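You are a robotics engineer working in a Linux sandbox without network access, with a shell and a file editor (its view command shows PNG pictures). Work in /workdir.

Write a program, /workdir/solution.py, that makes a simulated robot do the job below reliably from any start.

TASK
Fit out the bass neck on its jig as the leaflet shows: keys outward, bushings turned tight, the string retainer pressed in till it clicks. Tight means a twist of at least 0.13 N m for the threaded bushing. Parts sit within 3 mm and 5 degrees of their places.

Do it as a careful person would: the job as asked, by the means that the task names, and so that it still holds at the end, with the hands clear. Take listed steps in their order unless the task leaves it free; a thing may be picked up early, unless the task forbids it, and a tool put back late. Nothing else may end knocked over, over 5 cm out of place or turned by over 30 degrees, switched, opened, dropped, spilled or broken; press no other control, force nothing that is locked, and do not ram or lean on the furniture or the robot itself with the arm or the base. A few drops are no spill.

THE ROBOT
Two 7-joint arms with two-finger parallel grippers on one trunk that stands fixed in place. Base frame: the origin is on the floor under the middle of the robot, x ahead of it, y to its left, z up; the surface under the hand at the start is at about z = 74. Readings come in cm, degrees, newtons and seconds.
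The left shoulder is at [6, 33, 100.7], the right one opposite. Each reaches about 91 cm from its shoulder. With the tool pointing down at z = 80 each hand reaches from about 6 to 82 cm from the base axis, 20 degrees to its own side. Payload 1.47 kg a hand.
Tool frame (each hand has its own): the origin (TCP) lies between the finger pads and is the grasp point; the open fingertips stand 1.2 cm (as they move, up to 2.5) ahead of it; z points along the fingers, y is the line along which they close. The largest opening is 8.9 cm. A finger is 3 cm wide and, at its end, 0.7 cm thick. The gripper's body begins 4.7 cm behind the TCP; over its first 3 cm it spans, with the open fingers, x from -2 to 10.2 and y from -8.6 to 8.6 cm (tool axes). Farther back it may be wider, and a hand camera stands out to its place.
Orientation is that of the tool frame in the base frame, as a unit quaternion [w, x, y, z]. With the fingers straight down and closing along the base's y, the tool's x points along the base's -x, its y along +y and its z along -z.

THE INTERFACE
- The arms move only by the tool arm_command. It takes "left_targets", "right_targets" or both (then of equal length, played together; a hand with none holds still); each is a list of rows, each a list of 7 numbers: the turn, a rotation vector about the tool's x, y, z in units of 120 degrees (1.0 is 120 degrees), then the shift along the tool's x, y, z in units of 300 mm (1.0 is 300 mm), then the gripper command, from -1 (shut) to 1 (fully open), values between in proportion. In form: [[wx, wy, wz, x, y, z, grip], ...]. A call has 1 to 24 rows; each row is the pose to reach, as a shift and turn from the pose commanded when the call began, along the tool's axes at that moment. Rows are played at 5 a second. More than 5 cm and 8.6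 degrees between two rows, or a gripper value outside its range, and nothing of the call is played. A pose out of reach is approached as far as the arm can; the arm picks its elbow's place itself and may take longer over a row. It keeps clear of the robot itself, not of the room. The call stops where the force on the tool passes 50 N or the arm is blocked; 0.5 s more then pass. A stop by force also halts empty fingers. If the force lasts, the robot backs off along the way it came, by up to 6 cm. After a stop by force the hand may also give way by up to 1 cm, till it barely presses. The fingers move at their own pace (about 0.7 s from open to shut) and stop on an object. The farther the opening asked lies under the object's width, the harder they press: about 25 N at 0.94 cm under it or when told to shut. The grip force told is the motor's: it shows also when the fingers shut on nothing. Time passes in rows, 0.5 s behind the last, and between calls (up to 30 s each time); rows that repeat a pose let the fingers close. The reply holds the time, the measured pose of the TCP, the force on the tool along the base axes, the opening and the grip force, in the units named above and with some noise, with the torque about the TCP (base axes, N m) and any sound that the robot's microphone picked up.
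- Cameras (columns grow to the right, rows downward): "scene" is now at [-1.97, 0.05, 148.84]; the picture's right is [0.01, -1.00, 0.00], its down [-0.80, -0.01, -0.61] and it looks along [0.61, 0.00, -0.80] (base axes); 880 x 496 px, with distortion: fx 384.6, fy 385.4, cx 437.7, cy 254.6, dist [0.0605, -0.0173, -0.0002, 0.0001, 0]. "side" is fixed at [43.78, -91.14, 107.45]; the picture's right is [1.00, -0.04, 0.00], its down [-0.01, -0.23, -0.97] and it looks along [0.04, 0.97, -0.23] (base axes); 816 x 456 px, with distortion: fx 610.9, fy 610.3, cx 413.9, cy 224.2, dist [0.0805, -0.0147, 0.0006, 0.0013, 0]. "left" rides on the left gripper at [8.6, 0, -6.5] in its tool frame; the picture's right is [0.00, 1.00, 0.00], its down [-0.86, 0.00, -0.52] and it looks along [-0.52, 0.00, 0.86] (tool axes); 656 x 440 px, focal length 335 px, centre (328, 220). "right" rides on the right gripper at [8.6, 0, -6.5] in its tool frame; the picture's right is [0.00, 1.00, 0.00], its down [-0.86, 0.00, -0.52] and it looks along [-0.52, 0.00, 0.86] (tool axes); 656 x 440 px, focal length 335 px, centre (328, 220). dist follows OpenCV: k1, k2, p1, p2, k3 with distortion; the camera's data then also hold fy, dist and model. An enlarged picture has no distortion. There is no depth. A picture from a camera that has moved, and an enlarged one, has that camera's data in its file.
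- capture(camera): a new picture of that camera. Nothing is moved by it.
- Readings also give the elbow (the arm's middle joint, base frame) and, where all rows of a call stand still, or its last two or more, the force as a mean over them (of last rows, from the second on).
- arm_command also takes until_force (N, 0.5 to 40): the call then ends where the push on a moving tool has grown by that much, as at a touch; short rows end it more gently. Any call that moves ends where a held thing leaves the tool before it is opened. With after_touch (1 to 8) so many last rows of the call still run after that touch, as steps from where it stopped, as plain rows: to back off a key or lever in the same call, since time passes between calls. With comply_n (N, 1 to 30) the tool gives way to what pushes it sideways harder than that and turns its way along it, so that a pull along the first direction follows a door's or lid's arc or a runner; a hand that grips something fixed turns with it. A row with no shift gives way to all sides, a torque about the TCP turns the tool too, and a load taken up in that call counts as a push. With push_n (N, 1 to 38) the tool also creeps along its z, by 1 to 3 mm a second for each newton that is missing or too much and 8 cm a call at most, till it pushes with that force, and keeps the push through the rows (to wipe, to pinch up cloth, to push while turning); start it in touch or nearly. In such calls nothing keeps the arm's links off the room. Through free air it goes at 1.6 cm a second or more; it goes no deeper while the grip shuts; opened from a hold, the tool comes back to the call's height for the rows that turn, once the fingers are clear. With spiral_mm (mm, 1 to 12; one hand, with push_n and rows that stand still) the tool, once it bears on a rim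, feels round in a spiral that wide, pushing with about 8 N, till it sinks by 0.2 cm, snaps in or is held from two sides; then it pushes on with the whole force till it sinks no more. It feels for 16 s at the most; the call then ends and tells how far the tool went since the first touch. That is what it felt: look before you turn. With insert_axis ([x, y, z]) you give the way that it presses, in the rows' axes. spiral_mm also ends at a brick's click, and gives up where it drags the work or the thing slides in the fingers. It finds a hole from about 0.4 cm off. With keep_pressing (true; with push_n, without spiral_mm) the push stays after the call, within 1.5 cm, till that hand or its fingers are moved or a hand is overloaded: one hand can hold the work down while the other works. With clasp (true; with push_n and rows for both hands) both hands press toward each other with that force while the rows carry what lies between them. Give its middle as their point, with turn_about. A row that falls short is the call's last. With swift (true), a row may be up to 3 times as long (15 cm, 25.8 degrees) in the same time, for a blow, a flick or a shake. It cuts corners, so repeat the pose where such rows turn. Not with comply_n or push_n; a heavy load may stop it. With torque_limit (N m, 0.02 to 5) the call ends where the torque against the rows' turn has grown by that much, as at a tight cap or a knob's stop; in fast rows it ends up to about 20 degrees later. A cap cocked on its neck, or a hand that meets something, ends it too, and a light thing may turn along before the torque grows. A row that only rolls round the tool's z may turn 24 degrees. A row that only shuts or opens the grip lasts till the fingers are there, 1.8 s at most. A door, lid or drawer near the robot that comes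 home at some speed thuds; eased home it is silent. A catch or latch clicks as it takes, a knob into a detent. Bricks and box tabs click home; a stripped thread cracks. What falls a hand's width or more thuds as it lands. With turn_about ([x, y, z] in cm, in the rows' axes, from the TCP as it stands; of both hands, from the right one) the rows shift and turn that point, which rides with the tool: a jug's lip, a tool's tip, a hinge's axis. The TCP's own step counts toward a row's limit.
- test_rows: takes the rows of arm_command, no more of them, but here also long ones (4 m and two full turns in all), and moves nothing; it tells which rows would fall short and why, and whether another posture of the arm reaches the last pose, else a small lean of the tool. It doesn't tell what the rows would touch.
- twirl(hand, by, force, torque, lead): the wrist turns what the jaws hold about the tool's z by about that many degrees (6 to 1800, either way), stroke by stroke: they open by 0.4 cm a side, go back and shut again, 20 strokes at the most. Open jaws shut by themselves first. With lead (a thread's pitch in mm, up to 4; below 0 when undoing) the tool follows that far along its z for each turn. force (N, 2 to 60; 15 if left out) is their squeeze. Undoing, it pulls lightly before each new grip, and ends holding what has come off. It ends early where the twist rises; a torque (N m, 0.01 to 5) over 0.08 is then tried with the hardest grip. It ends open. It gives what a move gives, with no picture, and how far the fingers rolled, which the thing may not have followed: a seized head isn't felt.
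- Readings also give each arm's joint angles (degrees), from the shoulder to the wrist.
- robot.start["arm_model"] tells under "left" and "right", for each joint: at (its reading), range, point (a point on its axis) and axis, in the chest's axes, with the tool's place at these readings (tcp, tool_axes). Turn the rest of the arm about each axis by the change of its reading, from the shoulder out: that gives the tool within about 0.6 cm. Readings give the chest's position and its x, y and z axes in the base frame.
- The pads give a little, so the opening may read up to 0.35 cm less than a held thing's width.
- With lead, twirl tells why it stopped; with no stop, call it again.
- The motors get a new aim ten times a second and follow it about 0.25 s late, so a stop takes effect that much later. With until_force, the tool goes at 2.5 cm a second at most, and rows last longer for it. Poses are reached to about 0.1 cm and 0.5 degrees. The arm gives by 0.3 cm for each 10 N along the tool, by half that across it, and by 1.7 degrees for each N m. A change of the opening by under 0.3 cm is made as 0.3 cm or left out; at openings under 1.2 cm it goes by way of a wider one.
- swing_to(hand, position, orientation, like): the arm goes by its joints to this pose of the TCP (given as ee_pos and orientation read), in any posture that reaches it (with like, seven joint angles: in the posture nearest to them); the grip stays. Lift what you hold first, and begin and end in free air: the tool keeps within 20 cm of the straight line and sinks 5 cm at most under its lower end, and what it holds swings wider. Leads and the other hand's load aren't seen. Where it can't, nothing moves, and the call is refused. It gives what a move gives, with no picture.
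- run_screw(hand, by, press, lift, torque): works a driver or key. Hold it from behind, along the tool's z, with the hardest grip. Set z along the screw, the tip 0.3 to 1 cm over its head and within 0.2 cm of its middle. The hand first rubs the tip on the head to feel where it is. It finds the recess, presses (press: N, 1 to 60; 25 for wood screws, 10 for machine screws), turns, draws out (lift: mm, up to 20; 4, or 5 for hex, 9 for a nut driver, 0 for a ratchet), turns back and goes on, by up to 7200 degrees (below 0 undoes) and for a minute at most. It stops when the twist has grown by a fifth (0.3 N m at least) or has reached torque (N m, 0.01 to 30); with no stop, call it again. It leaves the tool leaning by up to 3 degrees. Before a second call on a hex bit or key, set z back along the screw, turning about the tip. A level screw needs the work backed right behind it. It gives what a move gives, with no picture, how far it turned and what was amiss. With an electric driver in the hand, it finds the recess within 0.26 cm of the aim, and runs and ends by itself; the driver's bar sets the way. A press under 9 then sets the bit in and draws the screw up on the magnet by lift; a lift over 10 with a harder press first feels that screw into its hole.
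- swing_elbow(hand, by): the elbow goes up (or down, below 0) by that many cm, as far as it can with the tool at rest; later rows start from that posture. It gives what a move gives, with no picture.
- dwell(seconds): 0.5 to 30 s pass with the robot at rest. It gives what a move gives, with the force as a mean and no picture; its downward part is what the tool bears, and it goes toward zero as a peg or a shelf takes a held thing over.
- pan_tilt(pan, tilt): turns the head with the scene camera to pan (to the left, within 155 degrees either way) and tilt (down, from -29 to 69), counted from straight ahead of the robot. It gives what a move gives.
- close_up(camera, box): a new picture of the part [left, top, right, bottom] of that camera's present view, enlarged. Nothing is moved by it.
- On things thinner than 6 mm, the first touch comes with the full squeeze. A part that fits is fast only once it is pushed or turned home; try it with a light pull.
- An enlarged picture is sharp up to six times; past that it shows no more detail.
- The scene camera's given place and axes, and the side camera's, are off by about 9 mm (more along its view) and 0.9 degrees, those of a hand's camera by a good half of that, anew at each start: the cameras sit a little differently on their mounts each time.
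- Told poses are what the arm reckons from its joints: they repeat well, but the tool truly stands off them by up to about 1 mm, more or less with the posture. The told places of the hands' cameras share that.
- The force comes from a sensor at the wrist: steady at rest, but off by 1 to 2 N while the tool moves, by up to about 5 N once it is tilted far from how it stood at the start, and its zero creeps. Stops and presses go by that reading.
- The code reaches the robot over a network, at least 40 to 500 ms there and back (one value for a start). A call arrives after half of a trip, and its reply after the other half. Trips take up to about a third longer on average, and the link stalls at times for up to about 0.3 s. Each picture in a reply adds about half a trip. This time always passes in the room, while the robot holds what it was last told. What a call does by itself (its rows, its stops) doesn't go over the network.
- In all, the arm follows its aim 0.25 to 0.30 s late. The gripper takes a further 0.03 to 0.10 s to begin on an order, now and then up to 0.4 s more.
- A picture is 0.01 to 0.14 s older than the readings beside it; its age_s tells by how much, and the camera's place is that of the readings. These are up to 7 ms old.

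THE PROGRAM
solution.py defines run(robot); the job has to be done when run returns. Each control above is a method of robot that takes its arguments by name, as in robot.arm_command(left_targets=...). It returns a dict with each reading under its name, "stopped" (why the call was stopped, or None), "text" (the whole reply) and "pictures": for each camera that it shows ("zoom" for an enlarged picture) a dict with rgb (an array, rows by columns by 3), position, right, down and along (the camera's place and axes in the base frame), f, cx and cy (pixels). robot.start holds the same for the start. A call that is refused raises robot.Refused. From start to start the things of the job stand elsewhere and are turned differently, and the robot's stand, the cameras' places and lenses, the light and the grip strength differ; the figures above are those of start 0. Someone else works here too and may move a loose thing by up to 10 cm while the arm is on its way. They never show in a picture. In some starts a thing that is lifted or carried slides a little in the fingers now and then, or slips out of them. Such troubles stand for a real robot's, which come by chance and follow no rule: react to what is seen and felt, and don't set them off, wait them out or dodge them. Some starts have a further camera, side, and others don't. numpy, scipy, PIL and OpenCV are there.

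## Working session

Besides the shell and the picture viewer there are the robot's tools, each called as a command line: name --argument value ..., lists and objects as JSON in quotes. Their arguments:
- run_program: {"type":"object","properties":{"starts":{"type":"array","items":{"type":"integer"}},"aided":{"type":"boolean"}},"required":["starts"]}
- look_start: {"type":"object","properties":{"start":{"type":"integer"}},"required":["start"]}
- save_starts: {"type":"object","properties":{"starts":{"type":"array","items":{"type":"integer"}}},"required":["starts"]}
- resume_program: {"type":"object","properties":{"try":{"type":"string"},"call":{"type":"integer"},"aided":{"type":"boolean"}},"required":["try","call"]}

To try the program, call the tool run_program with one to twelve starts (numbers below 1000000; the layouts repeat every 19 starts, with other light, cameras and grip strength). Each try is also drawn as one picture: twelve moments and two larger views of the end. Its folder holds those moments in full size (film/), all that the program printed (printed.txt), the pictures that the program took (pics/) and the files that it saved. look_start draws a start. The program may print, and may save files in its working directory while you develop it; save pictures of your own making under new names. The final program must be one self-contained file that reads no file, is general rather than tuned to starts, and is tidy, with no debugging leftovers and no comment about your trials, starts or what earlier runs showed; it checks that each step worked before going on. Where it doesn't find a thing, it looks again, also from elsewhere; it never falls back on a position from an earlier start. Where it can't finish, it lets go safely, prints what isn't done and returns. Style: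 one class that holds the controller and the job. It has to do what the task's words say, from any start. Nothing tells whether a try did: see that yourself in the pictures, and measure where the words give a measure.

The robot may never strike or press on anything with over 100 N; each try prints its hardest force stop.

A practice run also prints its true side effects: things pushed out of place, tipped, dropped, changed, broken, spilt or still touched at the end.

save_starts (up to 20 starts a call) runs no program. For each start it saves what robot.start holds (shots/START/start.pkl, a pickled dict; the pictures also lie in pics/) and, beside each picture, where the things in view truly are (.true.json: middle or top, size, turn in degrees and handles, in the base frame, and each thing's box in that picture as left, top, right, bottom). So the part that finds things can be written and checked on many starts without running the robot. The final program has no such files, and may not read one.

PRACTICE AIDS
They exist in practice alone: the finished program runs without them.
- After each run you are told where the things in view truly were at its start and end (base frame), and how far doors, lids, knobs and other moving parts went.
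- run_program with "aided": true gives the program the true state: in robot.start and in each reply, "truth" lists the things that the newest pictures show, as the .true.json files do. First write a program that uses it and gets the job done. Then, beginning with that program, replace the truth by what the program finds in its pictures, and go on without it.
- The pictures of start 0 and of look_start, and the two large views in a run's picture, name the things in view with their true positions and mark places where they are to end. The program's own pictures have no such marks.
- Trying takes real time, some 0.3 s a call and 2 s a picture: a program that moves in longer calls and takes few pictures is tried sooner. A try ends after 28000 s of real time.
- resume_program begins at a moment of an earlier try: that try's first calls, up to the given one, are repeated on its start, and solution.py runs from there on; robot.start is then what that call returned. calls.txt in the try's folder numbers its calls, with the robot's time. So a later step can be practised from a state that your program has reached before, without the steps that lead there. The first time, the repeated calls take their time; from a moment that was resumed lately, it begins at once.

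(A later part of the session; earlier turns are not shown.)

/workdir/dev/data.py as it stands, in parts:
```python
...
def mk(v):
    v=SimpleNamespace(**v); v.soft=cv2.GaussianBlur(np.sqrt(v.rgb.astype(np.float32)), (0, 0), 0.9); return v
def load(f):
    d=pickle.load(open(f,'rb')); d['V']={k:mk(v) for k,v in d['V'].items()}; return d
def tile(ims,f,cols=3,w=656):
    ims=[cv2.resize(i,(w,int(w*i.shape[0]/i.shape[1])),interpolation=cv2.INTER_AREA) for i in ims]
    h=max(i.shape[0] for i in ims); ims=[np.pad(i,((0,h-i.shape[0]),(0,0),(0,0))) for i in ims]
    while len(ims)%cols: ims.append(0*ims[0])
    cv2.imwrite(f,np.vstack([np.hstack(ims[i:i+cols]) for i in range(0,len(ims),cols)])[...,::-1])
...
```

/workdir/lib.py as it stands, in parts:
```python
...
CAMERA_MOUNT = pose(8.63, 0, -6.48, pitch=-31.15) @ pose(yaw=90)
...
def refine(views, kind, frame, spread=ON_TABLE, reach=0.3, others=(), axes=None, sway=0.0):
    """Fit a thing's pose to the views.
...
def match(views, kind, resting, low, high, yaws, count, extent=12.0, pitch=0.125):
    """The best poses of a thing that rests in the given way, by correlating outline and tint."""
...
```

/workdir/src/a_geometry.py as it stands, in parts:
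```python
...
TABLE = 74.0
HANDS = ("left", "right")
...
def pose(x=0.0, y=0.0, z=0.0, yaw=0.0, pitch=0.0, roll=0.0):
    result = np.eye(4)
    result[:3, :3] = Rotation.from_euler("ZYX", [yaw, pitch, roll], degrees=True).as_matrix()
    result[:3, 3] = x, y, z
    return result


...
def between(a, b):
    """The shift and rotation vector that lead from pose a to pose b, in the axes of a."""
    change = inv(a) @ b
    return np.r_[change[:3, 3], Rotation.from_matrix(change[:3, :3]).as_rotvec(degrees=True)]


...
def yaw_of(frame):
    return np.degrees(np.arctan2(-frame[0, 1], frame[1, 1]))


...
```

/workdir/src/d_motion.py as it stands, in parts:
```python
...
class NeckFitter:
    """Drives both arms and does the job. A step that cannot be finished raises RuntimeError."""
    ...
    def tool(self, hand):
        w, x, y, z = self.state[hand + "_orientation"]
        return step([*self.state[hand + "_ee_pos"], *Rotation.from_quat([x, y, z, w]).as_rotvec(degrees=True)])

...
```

```bash
cd /workdir/dev; ls ../runs/030_start25/v*.pkl | head -5; python3 - <<'EOF'
from data import *
ims=[]
for s in (25,26,24,19):
    R='/workdir/runs/030_start%d'%s
    for f in sorted(glob.glob(R+'/v*.pkl'))[:2 if s>24 else 1]:
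        v=mk(pickle.load(open(f,'rb'))); ims.append(v.rgb)
        x,y=(58,17)
        r=match([v], "jig", pose(z=TABLE), (x - 18, y - 25), (x + 18, y + 25), range(-111, -68, 3), 2)
        print(s,f[-7:-4],[(T[:2,3],round(yaw_of(T)),round(float(sc),2)) for T,sc in r], v.rgb.mean(), 'sup %.2f'%refine([v],'jig',r[0][0]).support)
tile(ims,'/tmp/a.png',3,460)
EOF
```

```text
../runs/030_start25/v003.pkl
../runs/030_start25/v005.pkl
../runs/030_start25/v007.pkl
../runs/030_start25/v009.pkl
../runs/030_start25/v011.pkl
25 003 [(array([57.31, 10.93]), -90, 0.6), (array([57.31,  5.81]), -90, 0.44)] 79.18563955099778 sup 0.58
25 005 [(array([56.93, 10.06]), -90, 0.48), (array([56.93,  4.81]), -90, 0.3)] 81.17130219881744 sup 0.54
26 003 [(array([71.81, 15.43]), -90, 0.33), (array([71.18, 17.43]), -90, 0.23)] 127.58291066149297 sup 0.76
26 005 [(array([72.18, 15.81]), -90, 0.45), (array([72.18, 10.56]), -90, 0.32)] 104.48201450480414 sup 0.56
24 003 [(array([56.56, 16.31]), -90, 0.75), (array([56.56, 11.31]), -90, 0.45)] 102.52197431633407 sup 0.97
19 003 [(array([55.93, 15.93]), -90, 0.75), (array([56.06, 10.93]), -90, 0.47)] 121.23854859571323 sup 0.97
```

View /tmp/a.png

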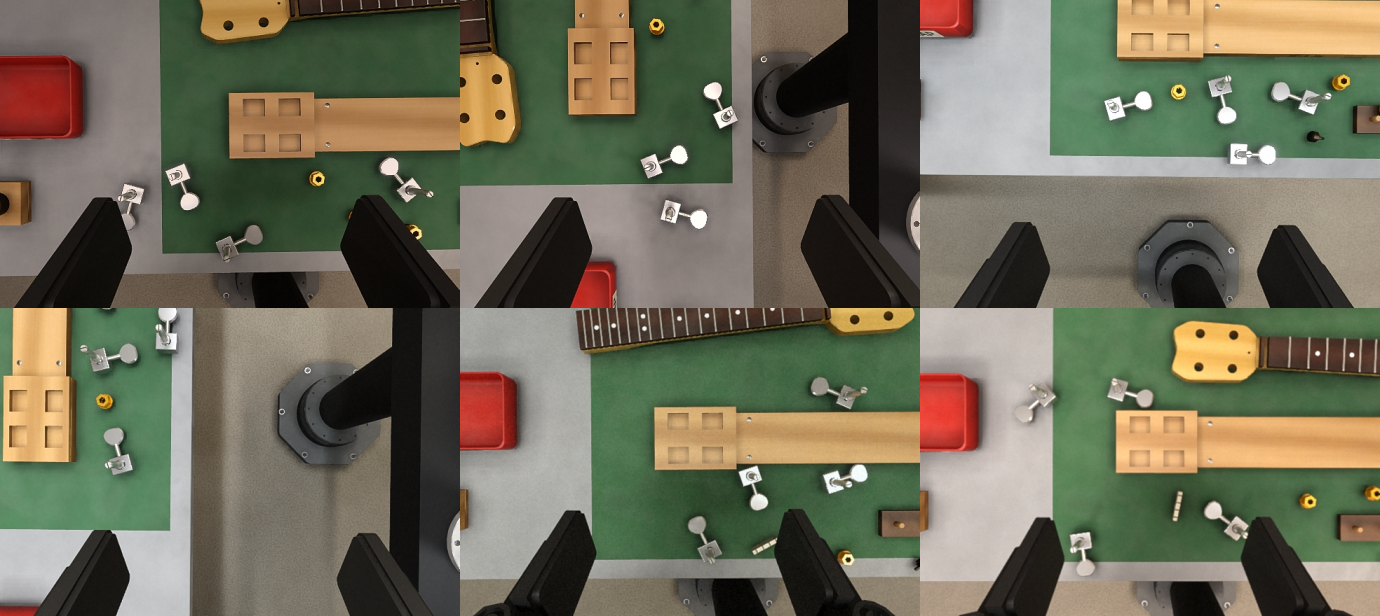

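save_starts --starts '[19,20,21,22,23,24,25,26,27,28,29,30,31,32,33,34,35,36,37,38]'

```text
shots/19: start.pkl, pics/000_scene.true.json, pics/000_right.true.json, pics/000_left.true.json, pics/000_side.true.json
shots/20: start.pkl, pics/000_scene.true.json, pics/000_right.true.json, pics/000_left.true.json, pics/000_side.true.json
shots/21: start.pkl, pics/000_scene.true.json, pics/000_right.true.json, pics/000_left.true.json, pics/000_side.true.json
shots/22: start.pkl, pics/000_scene.true.json, pics/000_right.true.json, pics/000_left.true.json, pics/000_side.true.json
shots/23: start.pkl, pics/000_scene.true.json, pics/000_right.true.json, pics/000_left.true.json, pics/000_side.true.json
shots/24: start.pkl, pics/000_scene.true.json, pics/000_right.true.json, pics/000_left.true.json, pics/000_side.true.json
shots/25: start.pkl, pics/000_scene.true.json, pics/000_right.true.json, pics/000_left.true.json, pics/000_side.true.json
shots/26: start.pkl, pics/000_scene.true.json, pics/000_right.true.json, pics/000_left.true.json, pics/000_side.true.json
shots/27: start.pkl, pics/000_scene.true.json, pics/000_right.true.json, pics/000_left.true.json, pics/000_side.true.json
shots/28: start.pkl, pics/000_scene.true.json, pics/000_right.true.json, pics/000_left.true.json, pics/000_side.true.json
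shots/29: start.pkl, pics/000_scene.true.json, pics/000_right.true.json, pics/000_left.true.json, pics/000_side.true.json
shots/30: start.pkl, pics/000_scene.true.json, pics/000_right.true.json, pics/000_left.true.json, pics/000_side.true.json
shots/31: start.pkl, pics/000_scene.true.json, pics/000_right.true.json, pics/000_left.true.json, pics/000_side.true.json
shots/32: start.pkl, pics/000_scene.true.json, pics/000_right.true.json, pics/000_left.true.json, pics/000_side.true.json
shots/33: start.pkl, pics/000_scene.true.json, pics/000_right.true.json, pics/000_left.true.json, pics/000_side.true.json
shots/34: start.pkl, pics/000_scene.true.json, pics/000_right.true.json, pics/000_left.true.json, pics/000_side.true.json
shots/35: start.pkl, pics/000_scene.true.json, pics/000_right.true.json, pics/000_left.true.json, pics/000_side.true.json
shots/36: start.pkl, pics/000_scene.true.json, pics/000_right.true.json, pics/000_left.true.json, pics/000_side.true.json
shots/37: start.pkl, pics/000_scene.true.json, pics/000_right.true.json, pics/000_left.true.json, pics/000_side.true.json
shots/38: start.pkl, pics/000_scene.true.json, pics/000_right.true.json, pics/000_left.true.json, pics/000_side.true.json
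```

```bash
cd /workdir/dev; cat > t_cam.py <<'EOF'
from data import *
import sys
for n in eval(sys.argv[1]):
    s=pickle.load(open('/workdir/shots/%d/start.pkl'%n,'rb')); f=NeckFitter(SimpleNamespace(start=s)); o='%d'%n
    for h in HANDS:
        p=s['pictures'][h]; C=np.eye(4); C[:3]=np.c_[p['right'],p['down'],p['along'],p['position']]
        M=inv(f.tool(h))@C
        o+=' | %s f%.0f c(%.0f,%.0f) %s %s'%(p['rgb'].shape[1::-1],p['f'],p['cx'],p['cy'],M[:3,3].round(1),between(CAMERA_MOUNT,M)[3:].round(1))+(' '+str([k for k in p if k not in ('rgb','position','right','down','along','f','cx','cy','age_s')]) if h=='left' else '')
    print(o, s['chest position'], 'side' in s['pictures'])
EOF
python3 t_cam.py "range(0,39)"
```

```text
0 | (656, 440) f335 c(328,220) [ 8.7  0.  -6.4] [-0.  -0.  -0.1] [] | (656, 440) f335 c(328,220) [ 8.7 -0.1 -6.5] [-0.1 -0.  -0.1] [0.01, 0.02, 100.68] True
1 | (656, 440) f335 c(328,220) [ 8.7  0.1 -6.4] [ 0.1 -0.1  0.1] [] | (656, 440) f335 c(328,220) [ 8.7  0.  -6.5] [ 0.  -0.1  0.1] [0.02, 0.0, 100.71] True
2 | (656, 440) f335 c(328,220) [ 8.7  0.2 -6.4] [0.1 0.  0. ] [] | (656, 440) f335 c(328,220) [ 8.7  0.  -6.5] [0. 0. 0.] [-0.01, -0.01, 100.72] True
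3 | (656, 440) f335 c(328,220) [ 8.8 -0.  -6.4] [-0.1 -0.  -0. ] [] | (656, 440) f335 c(328,220) [ 8.7 -0.  -6.5] [-0.1 -0.   0.1] [0.01, -0.0, 100.7] True
4 | (656, 440) f335 c(328,220) [ 8.7  0.1 -6.4] [ 0.1 -0.   0.1] [] | (656, 440) f335 c(328,220) [ 8.7  0.  -6.5] [0.1 0.  0.1] [0.01, -0.0, 100.71] True
5 | (656, 440) f335 c(328,220) [ 8.5  0.  -6.4] [ 0.  -0.1  0.1] [] | (656, 440) f335 c(328,220) [ 8.6  0.1 -6.5] [ 0.1 -0.1  0.1] [0.01, -0.0, 100.69] True
6 | (656, 440) f335 c(328,220) [ 8.5 -0.1 -6.4] [ 0.1 -0.1 -0. ] [] | (656, 440) f335 c(328,220) [ 8.6 -0.  -6.5] [ 0.1 -0.1 -0. ] [-0.01, 0.01, 100.7] True
7 | (656, 440) f335 c(328,220) [ 8.5  0.  -6.4] [-0.  0.  0.] [] | (656, 440) f335 c(328,220) [ 8.6  0.  -6.5] [ 0.  -0.   0.1] [0.0, -0.01, 100.7] True
8 | (656, 440) f335 c(328,220) [ 8.6 -0.1 -6.4] [0.1 0.  0.1] [] | (656, 440) f335 c(328,220) [ 8.6 -0.  -6.5] [0.1 0.  0. ] [0.0, 0.01, 100.69] True
9 | (656, 440) f335 c(328,220) [ 8.7  0.1 -6.4] [0.1 0.1 0. ] [] | (656, 440) f335 c(328,220) [ 8.7  0.  -6.5] [0.1 0.  0.1] [-0.01, 0.01, 100.71] True
10 | (656, 440) f335 c(328,220) [ 8.8 -0.  -6.4] [0. 0. 0.] [] | (656, 440) f335 c(328,220) [ 8.6 -0.  -6.5] [ 0.1 -0.  -0. ] [0.01, -0.03, 100.71] True
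11 | (656, 440) f335 c(328,220) [ 8.7  0.1 -6.4] [ 0.  -0.1 -0.1] [] | (656, 440) f335 c(328,220) [ 8.7 -0.  -6.5] [-0. -0. -0.] [0.0, -0.02, 100.7] True
12 | (656, 440) f335 c(328,220) [ 8.8 -0.  -6.4] [ 0.  0. -0.] [] | (656, 440) f335 c(328,220) [ 8.7 -0.  -6.5] [0.1 0.1 0. ] [0.0, -0.0, 100.67] True
13 | (656, 440) f335 c(328,220) [ 8.6  0.1 -6.4] [0. 0. 0.] [] | (656, 440) f335 c(328,220) [ 8.6  0.  -6.5] [ 0.1  0.  -0. ] [-0.0, -0.01, 100.71] True
14 | (656, 440) f335 c(328,220) [ 8.7 -0.1 -6.4] [-0.   0.1 -0. ] [] | (656, 440) f335 c(328,220) [ 8.6 -0.1 -6.5] [ 0.   0.1 -0. ] [0.01, -0.01, 100.72] True
15 | (656, 440) f335 c(328,220) [ 8.7 -0.1 -6.4] [-0.1  0.   0.1] [] | (656, 440) f335 c(328,220) [ 8.6 -0.1 -6.5] [-0.1 -0.   0. ] [0.01, 0.02, 100.72] True
16 | (656, 440) f335 c(328,220) [ 8.7 -0.1 -6.4] [0.  0.  0.1] [] | (656, 440) f335 c(328,220) [ 8.6 -0.1 -6.5] [-0.  0. -0.] [-0.0, 0.02, 100.71] True
17 | (656, 440) f335 c(328,220) [ 8.6  0.1 -6.4] [ 0.  -0.   0.1] [] | (656, 440) f335 c(328,220) [ 8.6  0.  -6.5] [-0. -0. -0.] [0.01, 0.02, 100.71] True
18 | (656, 440) f335 c(328,220) [ 8.8 -0.1 -6.4] [-0. -0. -0.] [] | (656, 440) f335 c(328,220) [ 8.6 -0.  -6.5] [-0. -0. -0.] [0.0, -0.0, 100.71] True
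19 | (656, 440) f335 c(328,220) [ 8.5  0.  -6.4] [ 0.1 -0.1 -0.1] [] | (656, 440) f335 c(328,220) [ 8.6  0.  -6.5] [ 0.  -0.1 -0.1] [-0.0, 0.0, 100.7] True
20 | (656, 440) f335 c(328,220) [ 8.8  0.  -6.4] [-0.  -0.   0.1] [] | (656, 440) f335 c(328,220) [ 8.7  0.  -6.5] [ 0.  -0.1  0.2] [-0.02, 0.0, 100.7] True
21 | (656, 440) f335 c(328,220) [ 8.5  0.1 -6.4] [ 0.1 -0.1  0. ] [] | (656, 440) f335 c(328,220) [ 8.6  0.  -6.5] [ 0.1 -0.   0. ] [0.0, -0.0, 100.72] True
22 | (656, 440) f335 c(328,220) [ 8.5 -0.  -6.4] [ 0.  0. -0.] [] | (656, 440) f335 c(328,220) [ 8.6  0.  -6.5] [0. 0. 0.] [-0.0, -0.01, 100.71] True
23 | (656, 440) f335 c(328,220) [ 8.5 -0.  -6.4] [ 0.1 -0.1  0.1] [] | (656, 440) f335 c(328,220) [ 8.6  0.  -6.5] [0.1 0.  0.1] [0.0, 0.02, 100.71] True
24 | (656, 440) f335 c(328,220) [ 8.8 -0.  -6.4] [0.1 0.  0. ] [] | (656, 440) f335 c(328,220) [ 8.6 -0.  -6.5] [0.1 0.  0.1] [-0.01, -0.0, 100.71] True
25 | (656, 440) f335 c(328,220) [ 8.5  0.  -6.4] [-0.1 -0.   0. ] [] | (656, 440) f335 c(328,220) [ 8.6  0.  -6.5] [-0.1  0.   0. ] [-0.02, 0.02, 100.69] True
26 | (656, 440) f335 c(328,220) [ 8.7 -0.1 -6.4] [0. 0. 0.] [] | (656, 440) f335 c(328,220) [ 8.6 -0.  -6.5] [ 0.  0. -0.] [0.01, 0.01, 100.7] True
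27 | (656, 440) f335 c(328,220) [ 8.8  0.1 -6.4] [ 0.   0.  -0.2] [] | (656, 440) f335 c(328,220) [ 8.7  0.  -6.5] [ 0.   0.1 -0.1] [-0.02, -0.0, 100.69] True
28 | (656, 440) f335 c(328,220) [ 8.7 -0.1 -6.4] [ 0.  0. -0.] [] | (656, 440) f335 c(328,220) [ 8.7 -0.1 -6.5] [ 0.  -0.   0.1] [-0.01, -0.02, 100.7] True
29 | (656, 440) f335 c(328,220) [ 8.7  0.2 -6.4] [ 0.  0. -0.] [] | (656, 440) f335 c(328,220) [ 8.7  0.  -6.5] [-0.1  0.  -0. ] [-0.01, -0.01, 100.69] True
30 | (656, 440) f335 c(328,220) [ 8.5 -0.1 -6.4] [0.1 0.1 0. ] [] | (656, 440) f335 c(328,220) [ 8.6 -0.  -6.5] [0.  0.  0.1] [0.0, 0.01, 100.72] True
31 | (656, 440) f335 c(328,220) [ 8.5 -0.  -6.4] [ 0.1 -0.1  0.1] [] | (656, 440) f335 c(328,220) [ 8.6  0.  -6.5] [ 0.1 -0.1  0. ] [-0.01, 0.01, 100.7] True
32 | (656, 440) f335 c(328,220) [ 8.7 -0.1 -6.4] [0.1 0.  0. ] [] | (656, 440) f335 c(328,220) [ 8.6 -0.  -6.5] [ 0.  0. -0.] [-0.01, -0.02, 100.71] True
33 | (656, 440) f335 c(328,220) [ 8.6 -0.2 -6.4] [ 0.1  0.  -0. ] [] | (656, 440) f335 c(328,220) [ 8.6 -0.  -6.5] [ 0.1 -0.  -0. ] [0.0, 0.01, 100.7] True
34 | (656, 440) f335 c(328,220) [ 8.7  0.1 -6.4] [ 0.   0.1 -0. ] [] | (656, 440) f335 c(328,220) [ 8.7  0.  -6.5] [0.  0.1 0. ] [-0.0, 0.0, 100.69] True
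35 | (656, 440) f335 c(328,220) [ 8.5  0.  -6.4] [ 0.1 -0.  -0. ] [] | (656, 440) f335 c(328,220) [ 8.6  0.  -6.5] [ 0.  -0.1 -0. ] [-0.03, -0.0, 100.71] True
36 | (656, 440) f335 c(328,220) [ 8.6  0.1 -6.4] [ 0.  -0.1 -0. ] [] | (656, 440) f335 c(328,220) [ 8.7  0.  -6.5] [ 0.  -0.  -0.1] [-0.01, -0.0, 100.7] True
37 | (656, 440) f335 c(328,220) [ 8.5 -0.1 -6.4] [ 0.1 -0.1 -0. ] [] | (656, 440) f335 c(328,220) [ 8.6 -0.  -6.5] [ 0.1 -0.  -0. ] [-0.01, 0.0, 100.7] True
38 | (656, 440) f335 c(328,220) [ 8.5  0.1 -6.4] [-0.1 -0.  -0. ] [] | (656, 440) f335 c(328,220) [ 8.6  0.  -6.5] [-0.1  0.1 -0. ] [0.02, -0.0, 100.69] True
```

```bash
cd /workdir; ls; wc -l src/*.py; cat build.sh; cat src/a_geometry.py src/c_vision.py
```

```text
base.py
build.sh
dev
kin.py
lg
lib.py
mont.py
off.py
pics
pl.pkl
pr.pkl
pr2.pkl
runs
shots
solution.py
src
src_v1
start0
  100 src/a_geometry.py
  194 src/b_shapes.py
  295 src/c_vision.py
   89 src/c_zgrasps.py
  192 src/d_motion.py
  122 src/e_finding.py
  339 src/f_handling.py
  156 src/g_job.py
 1487 total
#!/bin/sh
# build.sh [dev files]: solution.py = src/*.py + the dev files given
cd /workdir; cat src/*.py "$@" > solution.py; cat src/*.py > lib.py; python3 -c "import solution"
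"""Fit out a bass neck on its jig: machine heads, neck, bushings, nut and string retainer.

Lengths are in cm, angles in degrees, and poses are 4 x 4 matrices. Every part has a small edge
model. The hand cameras are calibrated on the jig, parts are found by matching their models to
the pictures, and each part is measured again in the fingers before it is put in.
"""
from collections import Counter
from contextlib import suppress
from functools import partial
from itertools import islice, product
from types import SimpleNamespace

import cv2
import numpy as np
from numpy.linalg import inv, norm
from scipy import fft
from scipy.optimize import least_squares
from scipy.spatial import ConvexHull, KDTree
from scipy.spatial.transform import Rotation

TABLE = 74.0
HANDS = ("left", "right")
SIDE = {"left": 1, "right": -1}
OTHER = {"left": "right", "right": "left"}
SHOULDER = {hand: np.array([6, 33 * SIDE[hand], 100.7]) for hand in HANDS}
KEEP_OFF = 10.0  # the least level distance of a wrist or hand camera from the other shoulder
WIDE_OPEN = 8.88
TRIES = 10  # how often a step is begun before it is given up
FAULTS = (RuntimeError, ValueError, LookupError)  # a failed check, or a fit that finds nothing to work on
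FREE_AIR = 14.0  # the TCP's height over the table at which the fingers clear all the work
TWIST = 0.2  # the twist in N m at which a bushing counts as tight, with a margin over the 0.13 asked for
SWAY = 0.08  # how far the tool may truly stand off its told place
GIVE = 0.03  # how far the arm gives along the tool for each newton


# ---------------------------------------------------------------------------------- poses

def pose(x=0.0, y=0.0, z=0.0, yaw=0.0, pitch=0.0, roll=0.0):
    result = np.eye(4)
    result[:3, :3] = Rotation.from_euler("ZYX", [yaw, pitch, roll], degrees=True).as_matrix()
    result[:3, 3] = x, y, z
    return result


def step(vector):
    """The pose given by a shift and a rotation vector."""
    result = np.eye(4)
    result[:3, :3] = cv2.Rodrigues(np.radians(np.asarray(vector[3:], float)))[0]
    result[:3, 3] = vector[:3]
    return result


def between(a, b):
    """The shift and rotation vector that lead from pose a to pose b, in the axes of a."""
    change = inv(a) @ b
    return np.r_[change[:3, 3], Rotation.from_matrix(change[:3, :3]).as_rotvec(degrees=True)]


def apply(frame, points):
    return np.asarray(points, float) @ frame[:3, :3].T + frame[:3, 3]


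def moved(frame, x=0.0, y=0.0, z=0.0):
    """The pose shifted along the base axes."""
    result = frame.copy()
    result[:3, 3] += x, y, z
    return result


def at_height(frame, z):
    return moved(frame, z=z - frame[2, 3])


def downward(x, y, z, yaw):
    """A tool pose with the fingers down; at yaw 0 the camera is on the robot's side."""
    return pose(x, y, z, yaw, pitch=180)


def yaw_of(frame):
    return np.degrees(np.arctan2(-frame[0, 1], frame[1, 1]))


def tilt_of(frame):
    """How far a thing's z is off the vertical."""
    return angle(frame[:3, 2], [0, 0, 1])


def wrap(angle, period=360):
    return (angle + period / 2) % period - period / 2


def angle(a, b):
    return np.degrees(np.arccos(np.clip(np.dot(a, b) / norm(a) / norm(b), -1, 1)))


def apart(a, b):
    """The level distance of two poses."""
    return norm(a[:2, 3] - b[:2, 3])


# --------------------------------------------------------------------------------- vision

def project(view, points):
    """Pixels of points given in the camera's axes."""
    return view.f * points[..., :2] / np.maximum(points[..., 2:], 0.5) + view.centre


def screened(points, eye, solids, margin):
    """Which points lie in or behind convex solids, grown by the margin, as seen from the eye."""
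    hidden = np.zeros(len(points), bool)
    for planes in solids:
        outside = points @ planes[:, :3].T + planes[:, 3] - margin
        rate = (eye - points) @ planes[:, :3].T + 1e-9
        crossing = -outside / rate
        enter = np.where(rate < 0, crossing, 0).max(axis=1)
        hidden |= np.maximum(enter, 0) < np.where(rate > 0, crossing, 1).min(axis=1)
    return hidden


def outline_from(shape, eye):
    """Which edge samples show from the eye, given in the shape's axes."""
    facing = np.einsum("nkj,nj->nk", shape.normals, eye - shape.points) > 0
    shown = (facing[:, 0] != facing[:, 1]) | (facing.all(axis=1) & shape.crisp)
    shown[shown] = ~screened(shape.points[shown], eye, shape.planes, -0.02)
    return shown


def in_sight(view, points, others=()):
    """Which points (base axes) lie in the picture, clear of the fingers and of other things."""
    pixels = project(view, apply(inv(view.camera), points))
    seen = (pixels > 6).all(axis=1) & (pixels < np.array(view.rgb.shape[1::-1]) - 6).all(axis=1)
    for frame, solids, margin in [(view.tool, view.fingers, 0.12), *others]:
        local = inv(frame)
        seen[seen] = ~screened(apply(local, points[seen]), apply(local, view.camera[:3, 3]), solids, margin)
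    return seen


def find_edges(view, pixels, tangents, reach):
    """Search across each edge sample: the edge's offset, normal and strength, in pixels."""
    normals = tangents[:, ::-1] * [-1, 1]
    offsets = np.arange(-reach - 1.0, reach + 2.0)
    grid = (pixels[:, None, None] + normals[:, None, None] * offsets[:, None, None]
            + tangents[:, None, None] * np.array([-2.0, 0.0, 2.0])[:, None])
    grid = grid.astype(np.float32).reshape(len(pixels), -1, 2)
    profile = cv2.remap(view.soft, grid, None, cv2.INTER_LINEAR, borderMode=cv2.BORDER_REPLICATE)
    slope = norm(np.gradient(profile.reshape(len(pixels), -1, 3, 3).mean(axis=2), axis=1), axis=2)
    middle = slope[:, 1:-1]
    peaks = middle * (middle >= slope[:, :-2]) * (middle >= slope[:, 2:])
    merit = np.sqrt(peaks) * np.exp(-(offsets[1:-1] / reach) ** 2)
    best, index = merit.argmax(axis=1) + 1, np.arange(len(pixels))
    before, peak, after = (slope[index, best + i] for i in (-1, 0, 1))
    fraction = np.clip(0.5 * (before - after) / (before - 2 * peak + after - 1e-9), -1, 1)
    strength = np.clip((peak - 0.08) / 0.25, 0, 1) * (merit.max(axis=1) > 0)
    return offsets[best] + fraction, normals, strength


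def align(views, shape, placing, spread, reach, others=()):
    """Fit parameters to the edges in the views.

    placing(parameters, number) gives the shape's pose in the base frame as that view sees it, spread
    is each parameter's expected size and reach the farthest that an edge may be off, in cm. Returns
    the parameters, the length of the model's edges in sight and the share that the pictures bear out.
    """
    spread = np.asarray(spread, float)
    values = np.zeros(len(spread))
    for distance in [*np.geomspace(reach, 0.06, 6), 0.06]:
        errors, slopes, weights, lengths, scales = [], [], [], [], []
        for number, view in enumerate(views):
            frame = placing(values, number)
            shown = outline_from(shape, apply(inv(frame), view.camera[:3, 3]))
            shown[shown] = in_sight(view, apply(frame, shape.points[shown]), others)
            if shown.sum() < 6:
                continue
            points, to_camera = shape.points[shown], inv(view.camera)
            pixels = project(view, apply(to_camera @ frame, points))
            tangents = project(view, apply(to_camera @ frame, points + 0.01 * shape.tangents[shown])) - pixels
            tangents /= norm(tangents, axis=1, keepdims=True) + 1e-9
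            scale = view.f / np.median(apply(to_camera @ frame, points)[:, 2])
            search = int(max(2, round(distance * scale)))
            offsets, normals, strength = find_edges(view, pixels, tangents, search)
            shifted = [project(view, apply(to_camera @ placing(values + change, number), points)) - pixels
                       for change in 1e-2 * np.eye(len(values))]
            errors.append(offsets)
            slopes.append(100 * np.einsum("knj,nj->nk", np.array(shifted), normals))
            lengths.append(shape.lengths[shown])
            weights.append(strength * lengths[-1] / 0.25)
            scales.append(np.full(len(points), max(0.7, search / 4)))
        if not errors:
            return values, 0.0, 0.0
        errors, slopes, weights, lengths, scales = map(np.concatenate, (errors, slopes, weights, lengths, scales))
        change = np.zeros(len(values))
        for _ in range(8):
            trust = weights / (scales ** 2 + (errors - slopes @ change) ** 2)
            change = np.linalg.solve(slopes.T @ (slopes * trust[:, None]) + np.diag(spread ** -2),
                                     slopes.T @ (trust * errors) - values / spread ** 2)
        values = values + change
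    borne_out = 0.25 * np.sum(weights * (np.abs(errors - slopes @ change) < 2 * scales))
    return values, lengths.sum(), borne_out / lengths.sum()


ON_TABLE, ANYHOW = (1, 1, 0, 0, 0, 20), (1, 1, 1, 20, 20, 20)


def refine(views, kind, frame, spread=ON_TABLE, reach=0.3, others=(), axes=None, sway=0.0):
    """Fit a thing's pose to the views.

    The spread applies along the axes given, else the base's. Sway is how far each camera may stand
    off its told place. The fit's support is the share of the thing's edges that the pictures bear
    out; its evidence is the length of those edges less the length of the others.
    """
    free = np.flatnonzero(spread)
    pivot = moved(np.eye(4), *frame[:3, 3]) if axes is None else axes
    rest = inv(pivot) @ frame

    def placing(values, number=None):
        vector = np.zeros(6)
        vector[free] = values[:len(free)]
        placed = pivot @ step(vector) @ rest
        if not sway or number is None:
            return placed
        return moved(placed, *views[number].camera[:3, :2] @ values[len(free):].reshape(-1, 2)[number])

    sizes = [*np.asarray(spread)[free], *([sway] * 2 * len(views) if sway else [])]
    values, length, support = align(views, SHAPES[kind], placing, sizes, reach, others)
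    return SimpleNamespace(pose=placing(values), support=support, evidence=length * (2 * support - 1))


def best_fit(views, kind, starts, *arguments, **options):
    return max((refine(views, kind, start, *arguments, **options) for start in starts), key=lambda fit: fit.evidence)


def overhead(view, low, size, z, pitch):
    """The view redrawn on a level grid (rows along x, columns along y), and where it is valid."""
    x, y = np.meshgrid(low[0] + pitch * np.arange(size[0]), low[1] + pitch * np.arange(size[1]), indexing="ij")
    points = np.dstack([x, y, np.full_like(x, z)])
    local = apply(inv(view.camera), points)
    soft = cv2.GaussianBlur(view.soft, (0, 0), 0.3 * pitch * view.f / np.median(local[..., 2]))
    image = cv2.remap(soft, project(view, local).astype(np.float32), None, cv2.INTER_LINEAR,
                      borderMode=cv2.BORDER_REPLICATE)
    coarse = points[::4, ::4]
    valid = in_sight(view, coarse.reshape(-1, 3)).reshape(coarse.shape[:2]).astype(np.float32)
    valid = cv2.resize(cv2.erode(valid, np.ones((3, 3))), size[::-1])
    return image, valid * (local[..., 2] / norm(local, axis=2)) ** 2 / norm(local, axis=2)


def edge_field(views, low, size, z, pitch):
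    """Edge directions on a level grid as complex numbers at twice the angle, averaged over views."""
    total, weight = np.zeros(size, np.complex64), np.full(size, 1e-4, np.float32)
    for view in views:
        image, valid = overhead(view, low, size, z, pitch)
        slope = cv2.Sobel(image, -1, 0, 1, scale=1 / 8) + 1j * cv2.Sobel(image, -1, 1, 0, scale=1 / 8)
        field = (slope ** 2).sum(axis=2)
        total += valid * field / (np.abs(field) + 0.04)
        weight += valid
    field = total / weight
    return cv2.GaussianBlur(field.real, (0, 0), 0.7) + 1j * cv2.GaussianBlur(field.imag, (0, 0), 0.7)


def spot_field(views, low, size, z, pitch, tint):
    """How far small spots stand out from their surroundings in a mix of the log colours, 0 to 1."""
    total, weight = np.zeros(size), np.full(size, 1e-4)
    disc = cv2.getStructuringElement(cv2.MORPH_ELLIPSE, (int(3 / pitch) | 1,) * 2)
    for view in views:
        image, valid = overhead(view, low, size, z, pitch)
        total += valid * np.tanh(4 * cv2.morphologyEx(np.log(image + 1) @ tint, cv2.MORPH_TOPHAT, disc)) ** 2
        weight += valid
    return total / weight


def spot_template(corners, size, pitch):
    """Plus over the solids' footprint and minus in a band round it, with the origin at cell 0."""
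    inside = np.zeros(size, np.uint8)
    for solid in corners:
        cells = (solid[:, 1::-1] / pitch + np.array(size[::-1]) // 2) * 16
        cv2.fillConvexPoly(inside, cv2.convexHull(cells.astype(np.int32)), 1, shift=4)
    distance = cv2.distanceTransform(1 - inside, cv2.DIST_L2, 3) * pitch
    band = (distance > 0.15) & (distance < 0.8)
    return fft.ifftshift(inside / inside.sum() - band / band.sum())


def match(views, kind, resting, low, high, yaws, count, extent=12.0, pitch=0.125):
    """The best poses of a thing that rests in the given way, by correlating outline and tint."""
    shape = SHAPES[kind]
    shown = outline_from(shape, apply(inv(resting), [0.1, 0.1, 500]))
    points, tangents = apply(resting, shape.points), shape.tangents @ resting[:3, :3].T
    shown &= (norm(points[:, :2], axis=1) < extent) & (np.abs(tangents[:, 2]) < 0.5)
    points, tangents, lengths = points[shown], tangents[shown], shape.lengths[shown]
    border = norm(points[:, :2], axis=1).max() + 1.5
    origin = np.asarray(low, float) - border
    size = tuple(fft.next_fast_len(int(n)) for n in (np.asarray(high) + border - origin) / pitch)
    layers = np.round(points[:, 2] / 0.4)
    layers = [layers == n for n in np.unique(layers) if lengths[layers == n].sum() > 0.06 * lengths.sum()]
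    spectra = [fft.fft2(edge_field(views, origin, size, points[layer, 2].mean(), pitch)) for layer in layers]
    tint = LOOSE[kind].tint if kind in LOOSE else None
    if tint:
        spots = fft.fft2(spot_field(views, origin, size, points[:, 2].mean(), pitch, np.array(tint, float)))
    best, best_yaw = np.full(size, -1.0), np.zeros(size)
    for yaw in yaws:
        turn = np.exp(1j * np.radians(yaw))
        places = (points[:, 0] + 1j * points[:, 1]) * turn / pitch
        values = -((tangents[:, 0] + 1j * tangents[:, 1]) * turn) ** 2 * lengths / lengths.sum()
        total = 0
        for layer, spectrum in zip(layers, spectra):
            template = np.zeros(size, np.complex64)
            cells = places[layer].real.round().astype(int), places[layer].imag.round().astype(int)
            np.add.at(template, cells, values[layer])
            total = total + spectrum * fft.fft2(template).conj()
        if tint:
            template = spot_template([apply(pose(yaw=yaw) @ resting, s) for s in shape.solids], size, pitch)
            total = (total + spots * fft.fft2(template).conj()) / 2
        score = fft.ifft2(total).real
        best_yaw[score > best], best = yaw, np.maximum(best, score)
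    x, y = np.meshgrid(*(origin[i] + pitch * np.arange(size[i]) for i in range(2)), indexing="ij")
    best[(x < low[0]) | (x > high[0]) | (y < low[1]) | (y > high[1])] = -1
    found = []
    while len(found) < count and best.max() > 0:
        cell = np.unravel_index(best.argmax(), size)
        found.append((pose(x[cell], y[cell], 0, best_yaw[cell]) @ resting, best[cell]))
        best[np.hypot(x - x[cell], y - y[cell]) < 1.5] = -1
    return found


def candidates(views, kind, low, high, count, fallen=True, levels=(0,)):
    """Poses and scores of a loose thing, the best first: as it lies as a rule, or also after a fall."""
    loose, found = LOOSE[kind], []
    for resting, z in product(loose.ways if fallen else loose.usual, levels):
        turns = range(0, loose.symmetry if tilt_of(resting) % 180 < 1 else 360, loose.turn)
        found += match(views, kind, moved(resting, z=z), low, high, turns, count)
    return sorted(found, key=lambda each: -each[1])


def too_dark(views, kind, frame):
    """Whether a nut's outline holds dark wood rather than bone, as it does where it follows two frets."""
    if kind != "nut":
        return False
    points = apply(frame, (0, 0, 0.6) + 0.6 * (SHAPES[kind].points - (0, 0, 0.6)))
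    pixels = [project(view, apply(inv(view.camera), points[in_sight(view, points)])).astype(int) for view in views]
    blues = np.concatenate([view.rgb[each[:, 1], each[:, 0], 2] for view, each in zip(views, pixels)])
    return np.sum(blues > 95) <= len(blues) / 2


def fit_loosely(views, kind, starts, others):
    """The best fit of a thing that may lie in any way, from rough guesses."""
    return best_fit(views, kind, starts, ANYHOW, min(1.0, LOOSE[kind].span / 12), others, sway=SWAY)


def fit_anyhow(views, kind, guess, others):
    """Fit a thing that lies near a guessed pose in any way."""
    found = candidates(views[:1], kind, guess[:2, 3] - 3, guess[:2, 3] + 3, 1, levels=LEVELS)
    fit = fit_loosely(views, kind, [guess, *(frame for frame, _ in found)], others)
    if fit.support < 0.7:
        middle = SHAPES[kind].corners.mean(axis=0)
        spun = [pose(*apply(frame, middle), turn) @ moved(frame, *-apply(frame, middle))
                for frame, _ in found[:5] for turn in range(30, 360, 30)]
        fit = fit_loosely(views, kind, [fit.pose, *spun], others)
    radii = [norm(np.delete(SHAPES[kind].corners, axis, axis=1), axis=1).max() for axis in range(3)]
    nudges = np.diag([0.6, 0.6, 0.6, *np.minimum(70 / np.array(radii), [15, 15, 25])])
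    for _ in range(4):
        starts = [fit.pose @ step(nudge) for nudge in (*nudges, *-nudges, (0, 0, 0, 0, 0, 0))]
        fit, before = fit_loosely(views, kind, starts, others), fit
        if fit.support < before.support + 0.02:
            break
    return fit


def covers(thing, point, margin):
    """Whether a point lies within the margin of a thing's footprint."""
    outline = cv2.convexHull(apply(thing.pose, SHAPES[thing.kind].corners)[:, :2].astype(np.float32))
    return cv2.pointPolygonTest(outline, (float(point[0]), float(point[1])), True) > -margin


def calibrate(views, jig, along):
    """Fit a hand camera's mount and the jig's pose to views of the jig's part at x = along."""
    spread = np.array([0.5, 0.5, 0.5, 0.7, 0.7, 0.7, 2, 2, 3])
    marks = level(rectangle(6, 6, along), PLATE_TOP)

    def jig_at(values):
        return jig @ pose(along + values[6], values[7], 0, values[8]) @ pose(-along)

    def placing(values, view):
        return view.camera @ inv(view.tool @ CAMERA_MOUNT @ step(values[:6])) @ jig_at(values)

    def misfit(values):
        misses = [project(view, apply(inv(view.camera) @ placing(values, view), marks))
                  - project(view, apply(inv(view.camera) @ frame, marks)) for view, frame in zip(views, rough)]
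        return np.r_[np.ravel(misses) / 4, values / spread]

    middle, yaws = apply(jig, [along, 0, 0])[:2], yaw_of(jig) + np.arange(-3, 4)
    rough = [match([view], "jig", pose(-along, 0, TABLE), middle - 2.5, middle + 2.5, yaws, 1, 8)[0][0]
             for view in views]
    first = least_squares(misfit, np.zeros(9), loss="soft_l1").x
    values, _, support = align(views, SHAPES["jig"], lambda change, n: placing(first + change, views[n]), spread, 0.3)
    return CAMERA_MOUNT @ step((first + values)[:6]), jig_at(first + values), support
```

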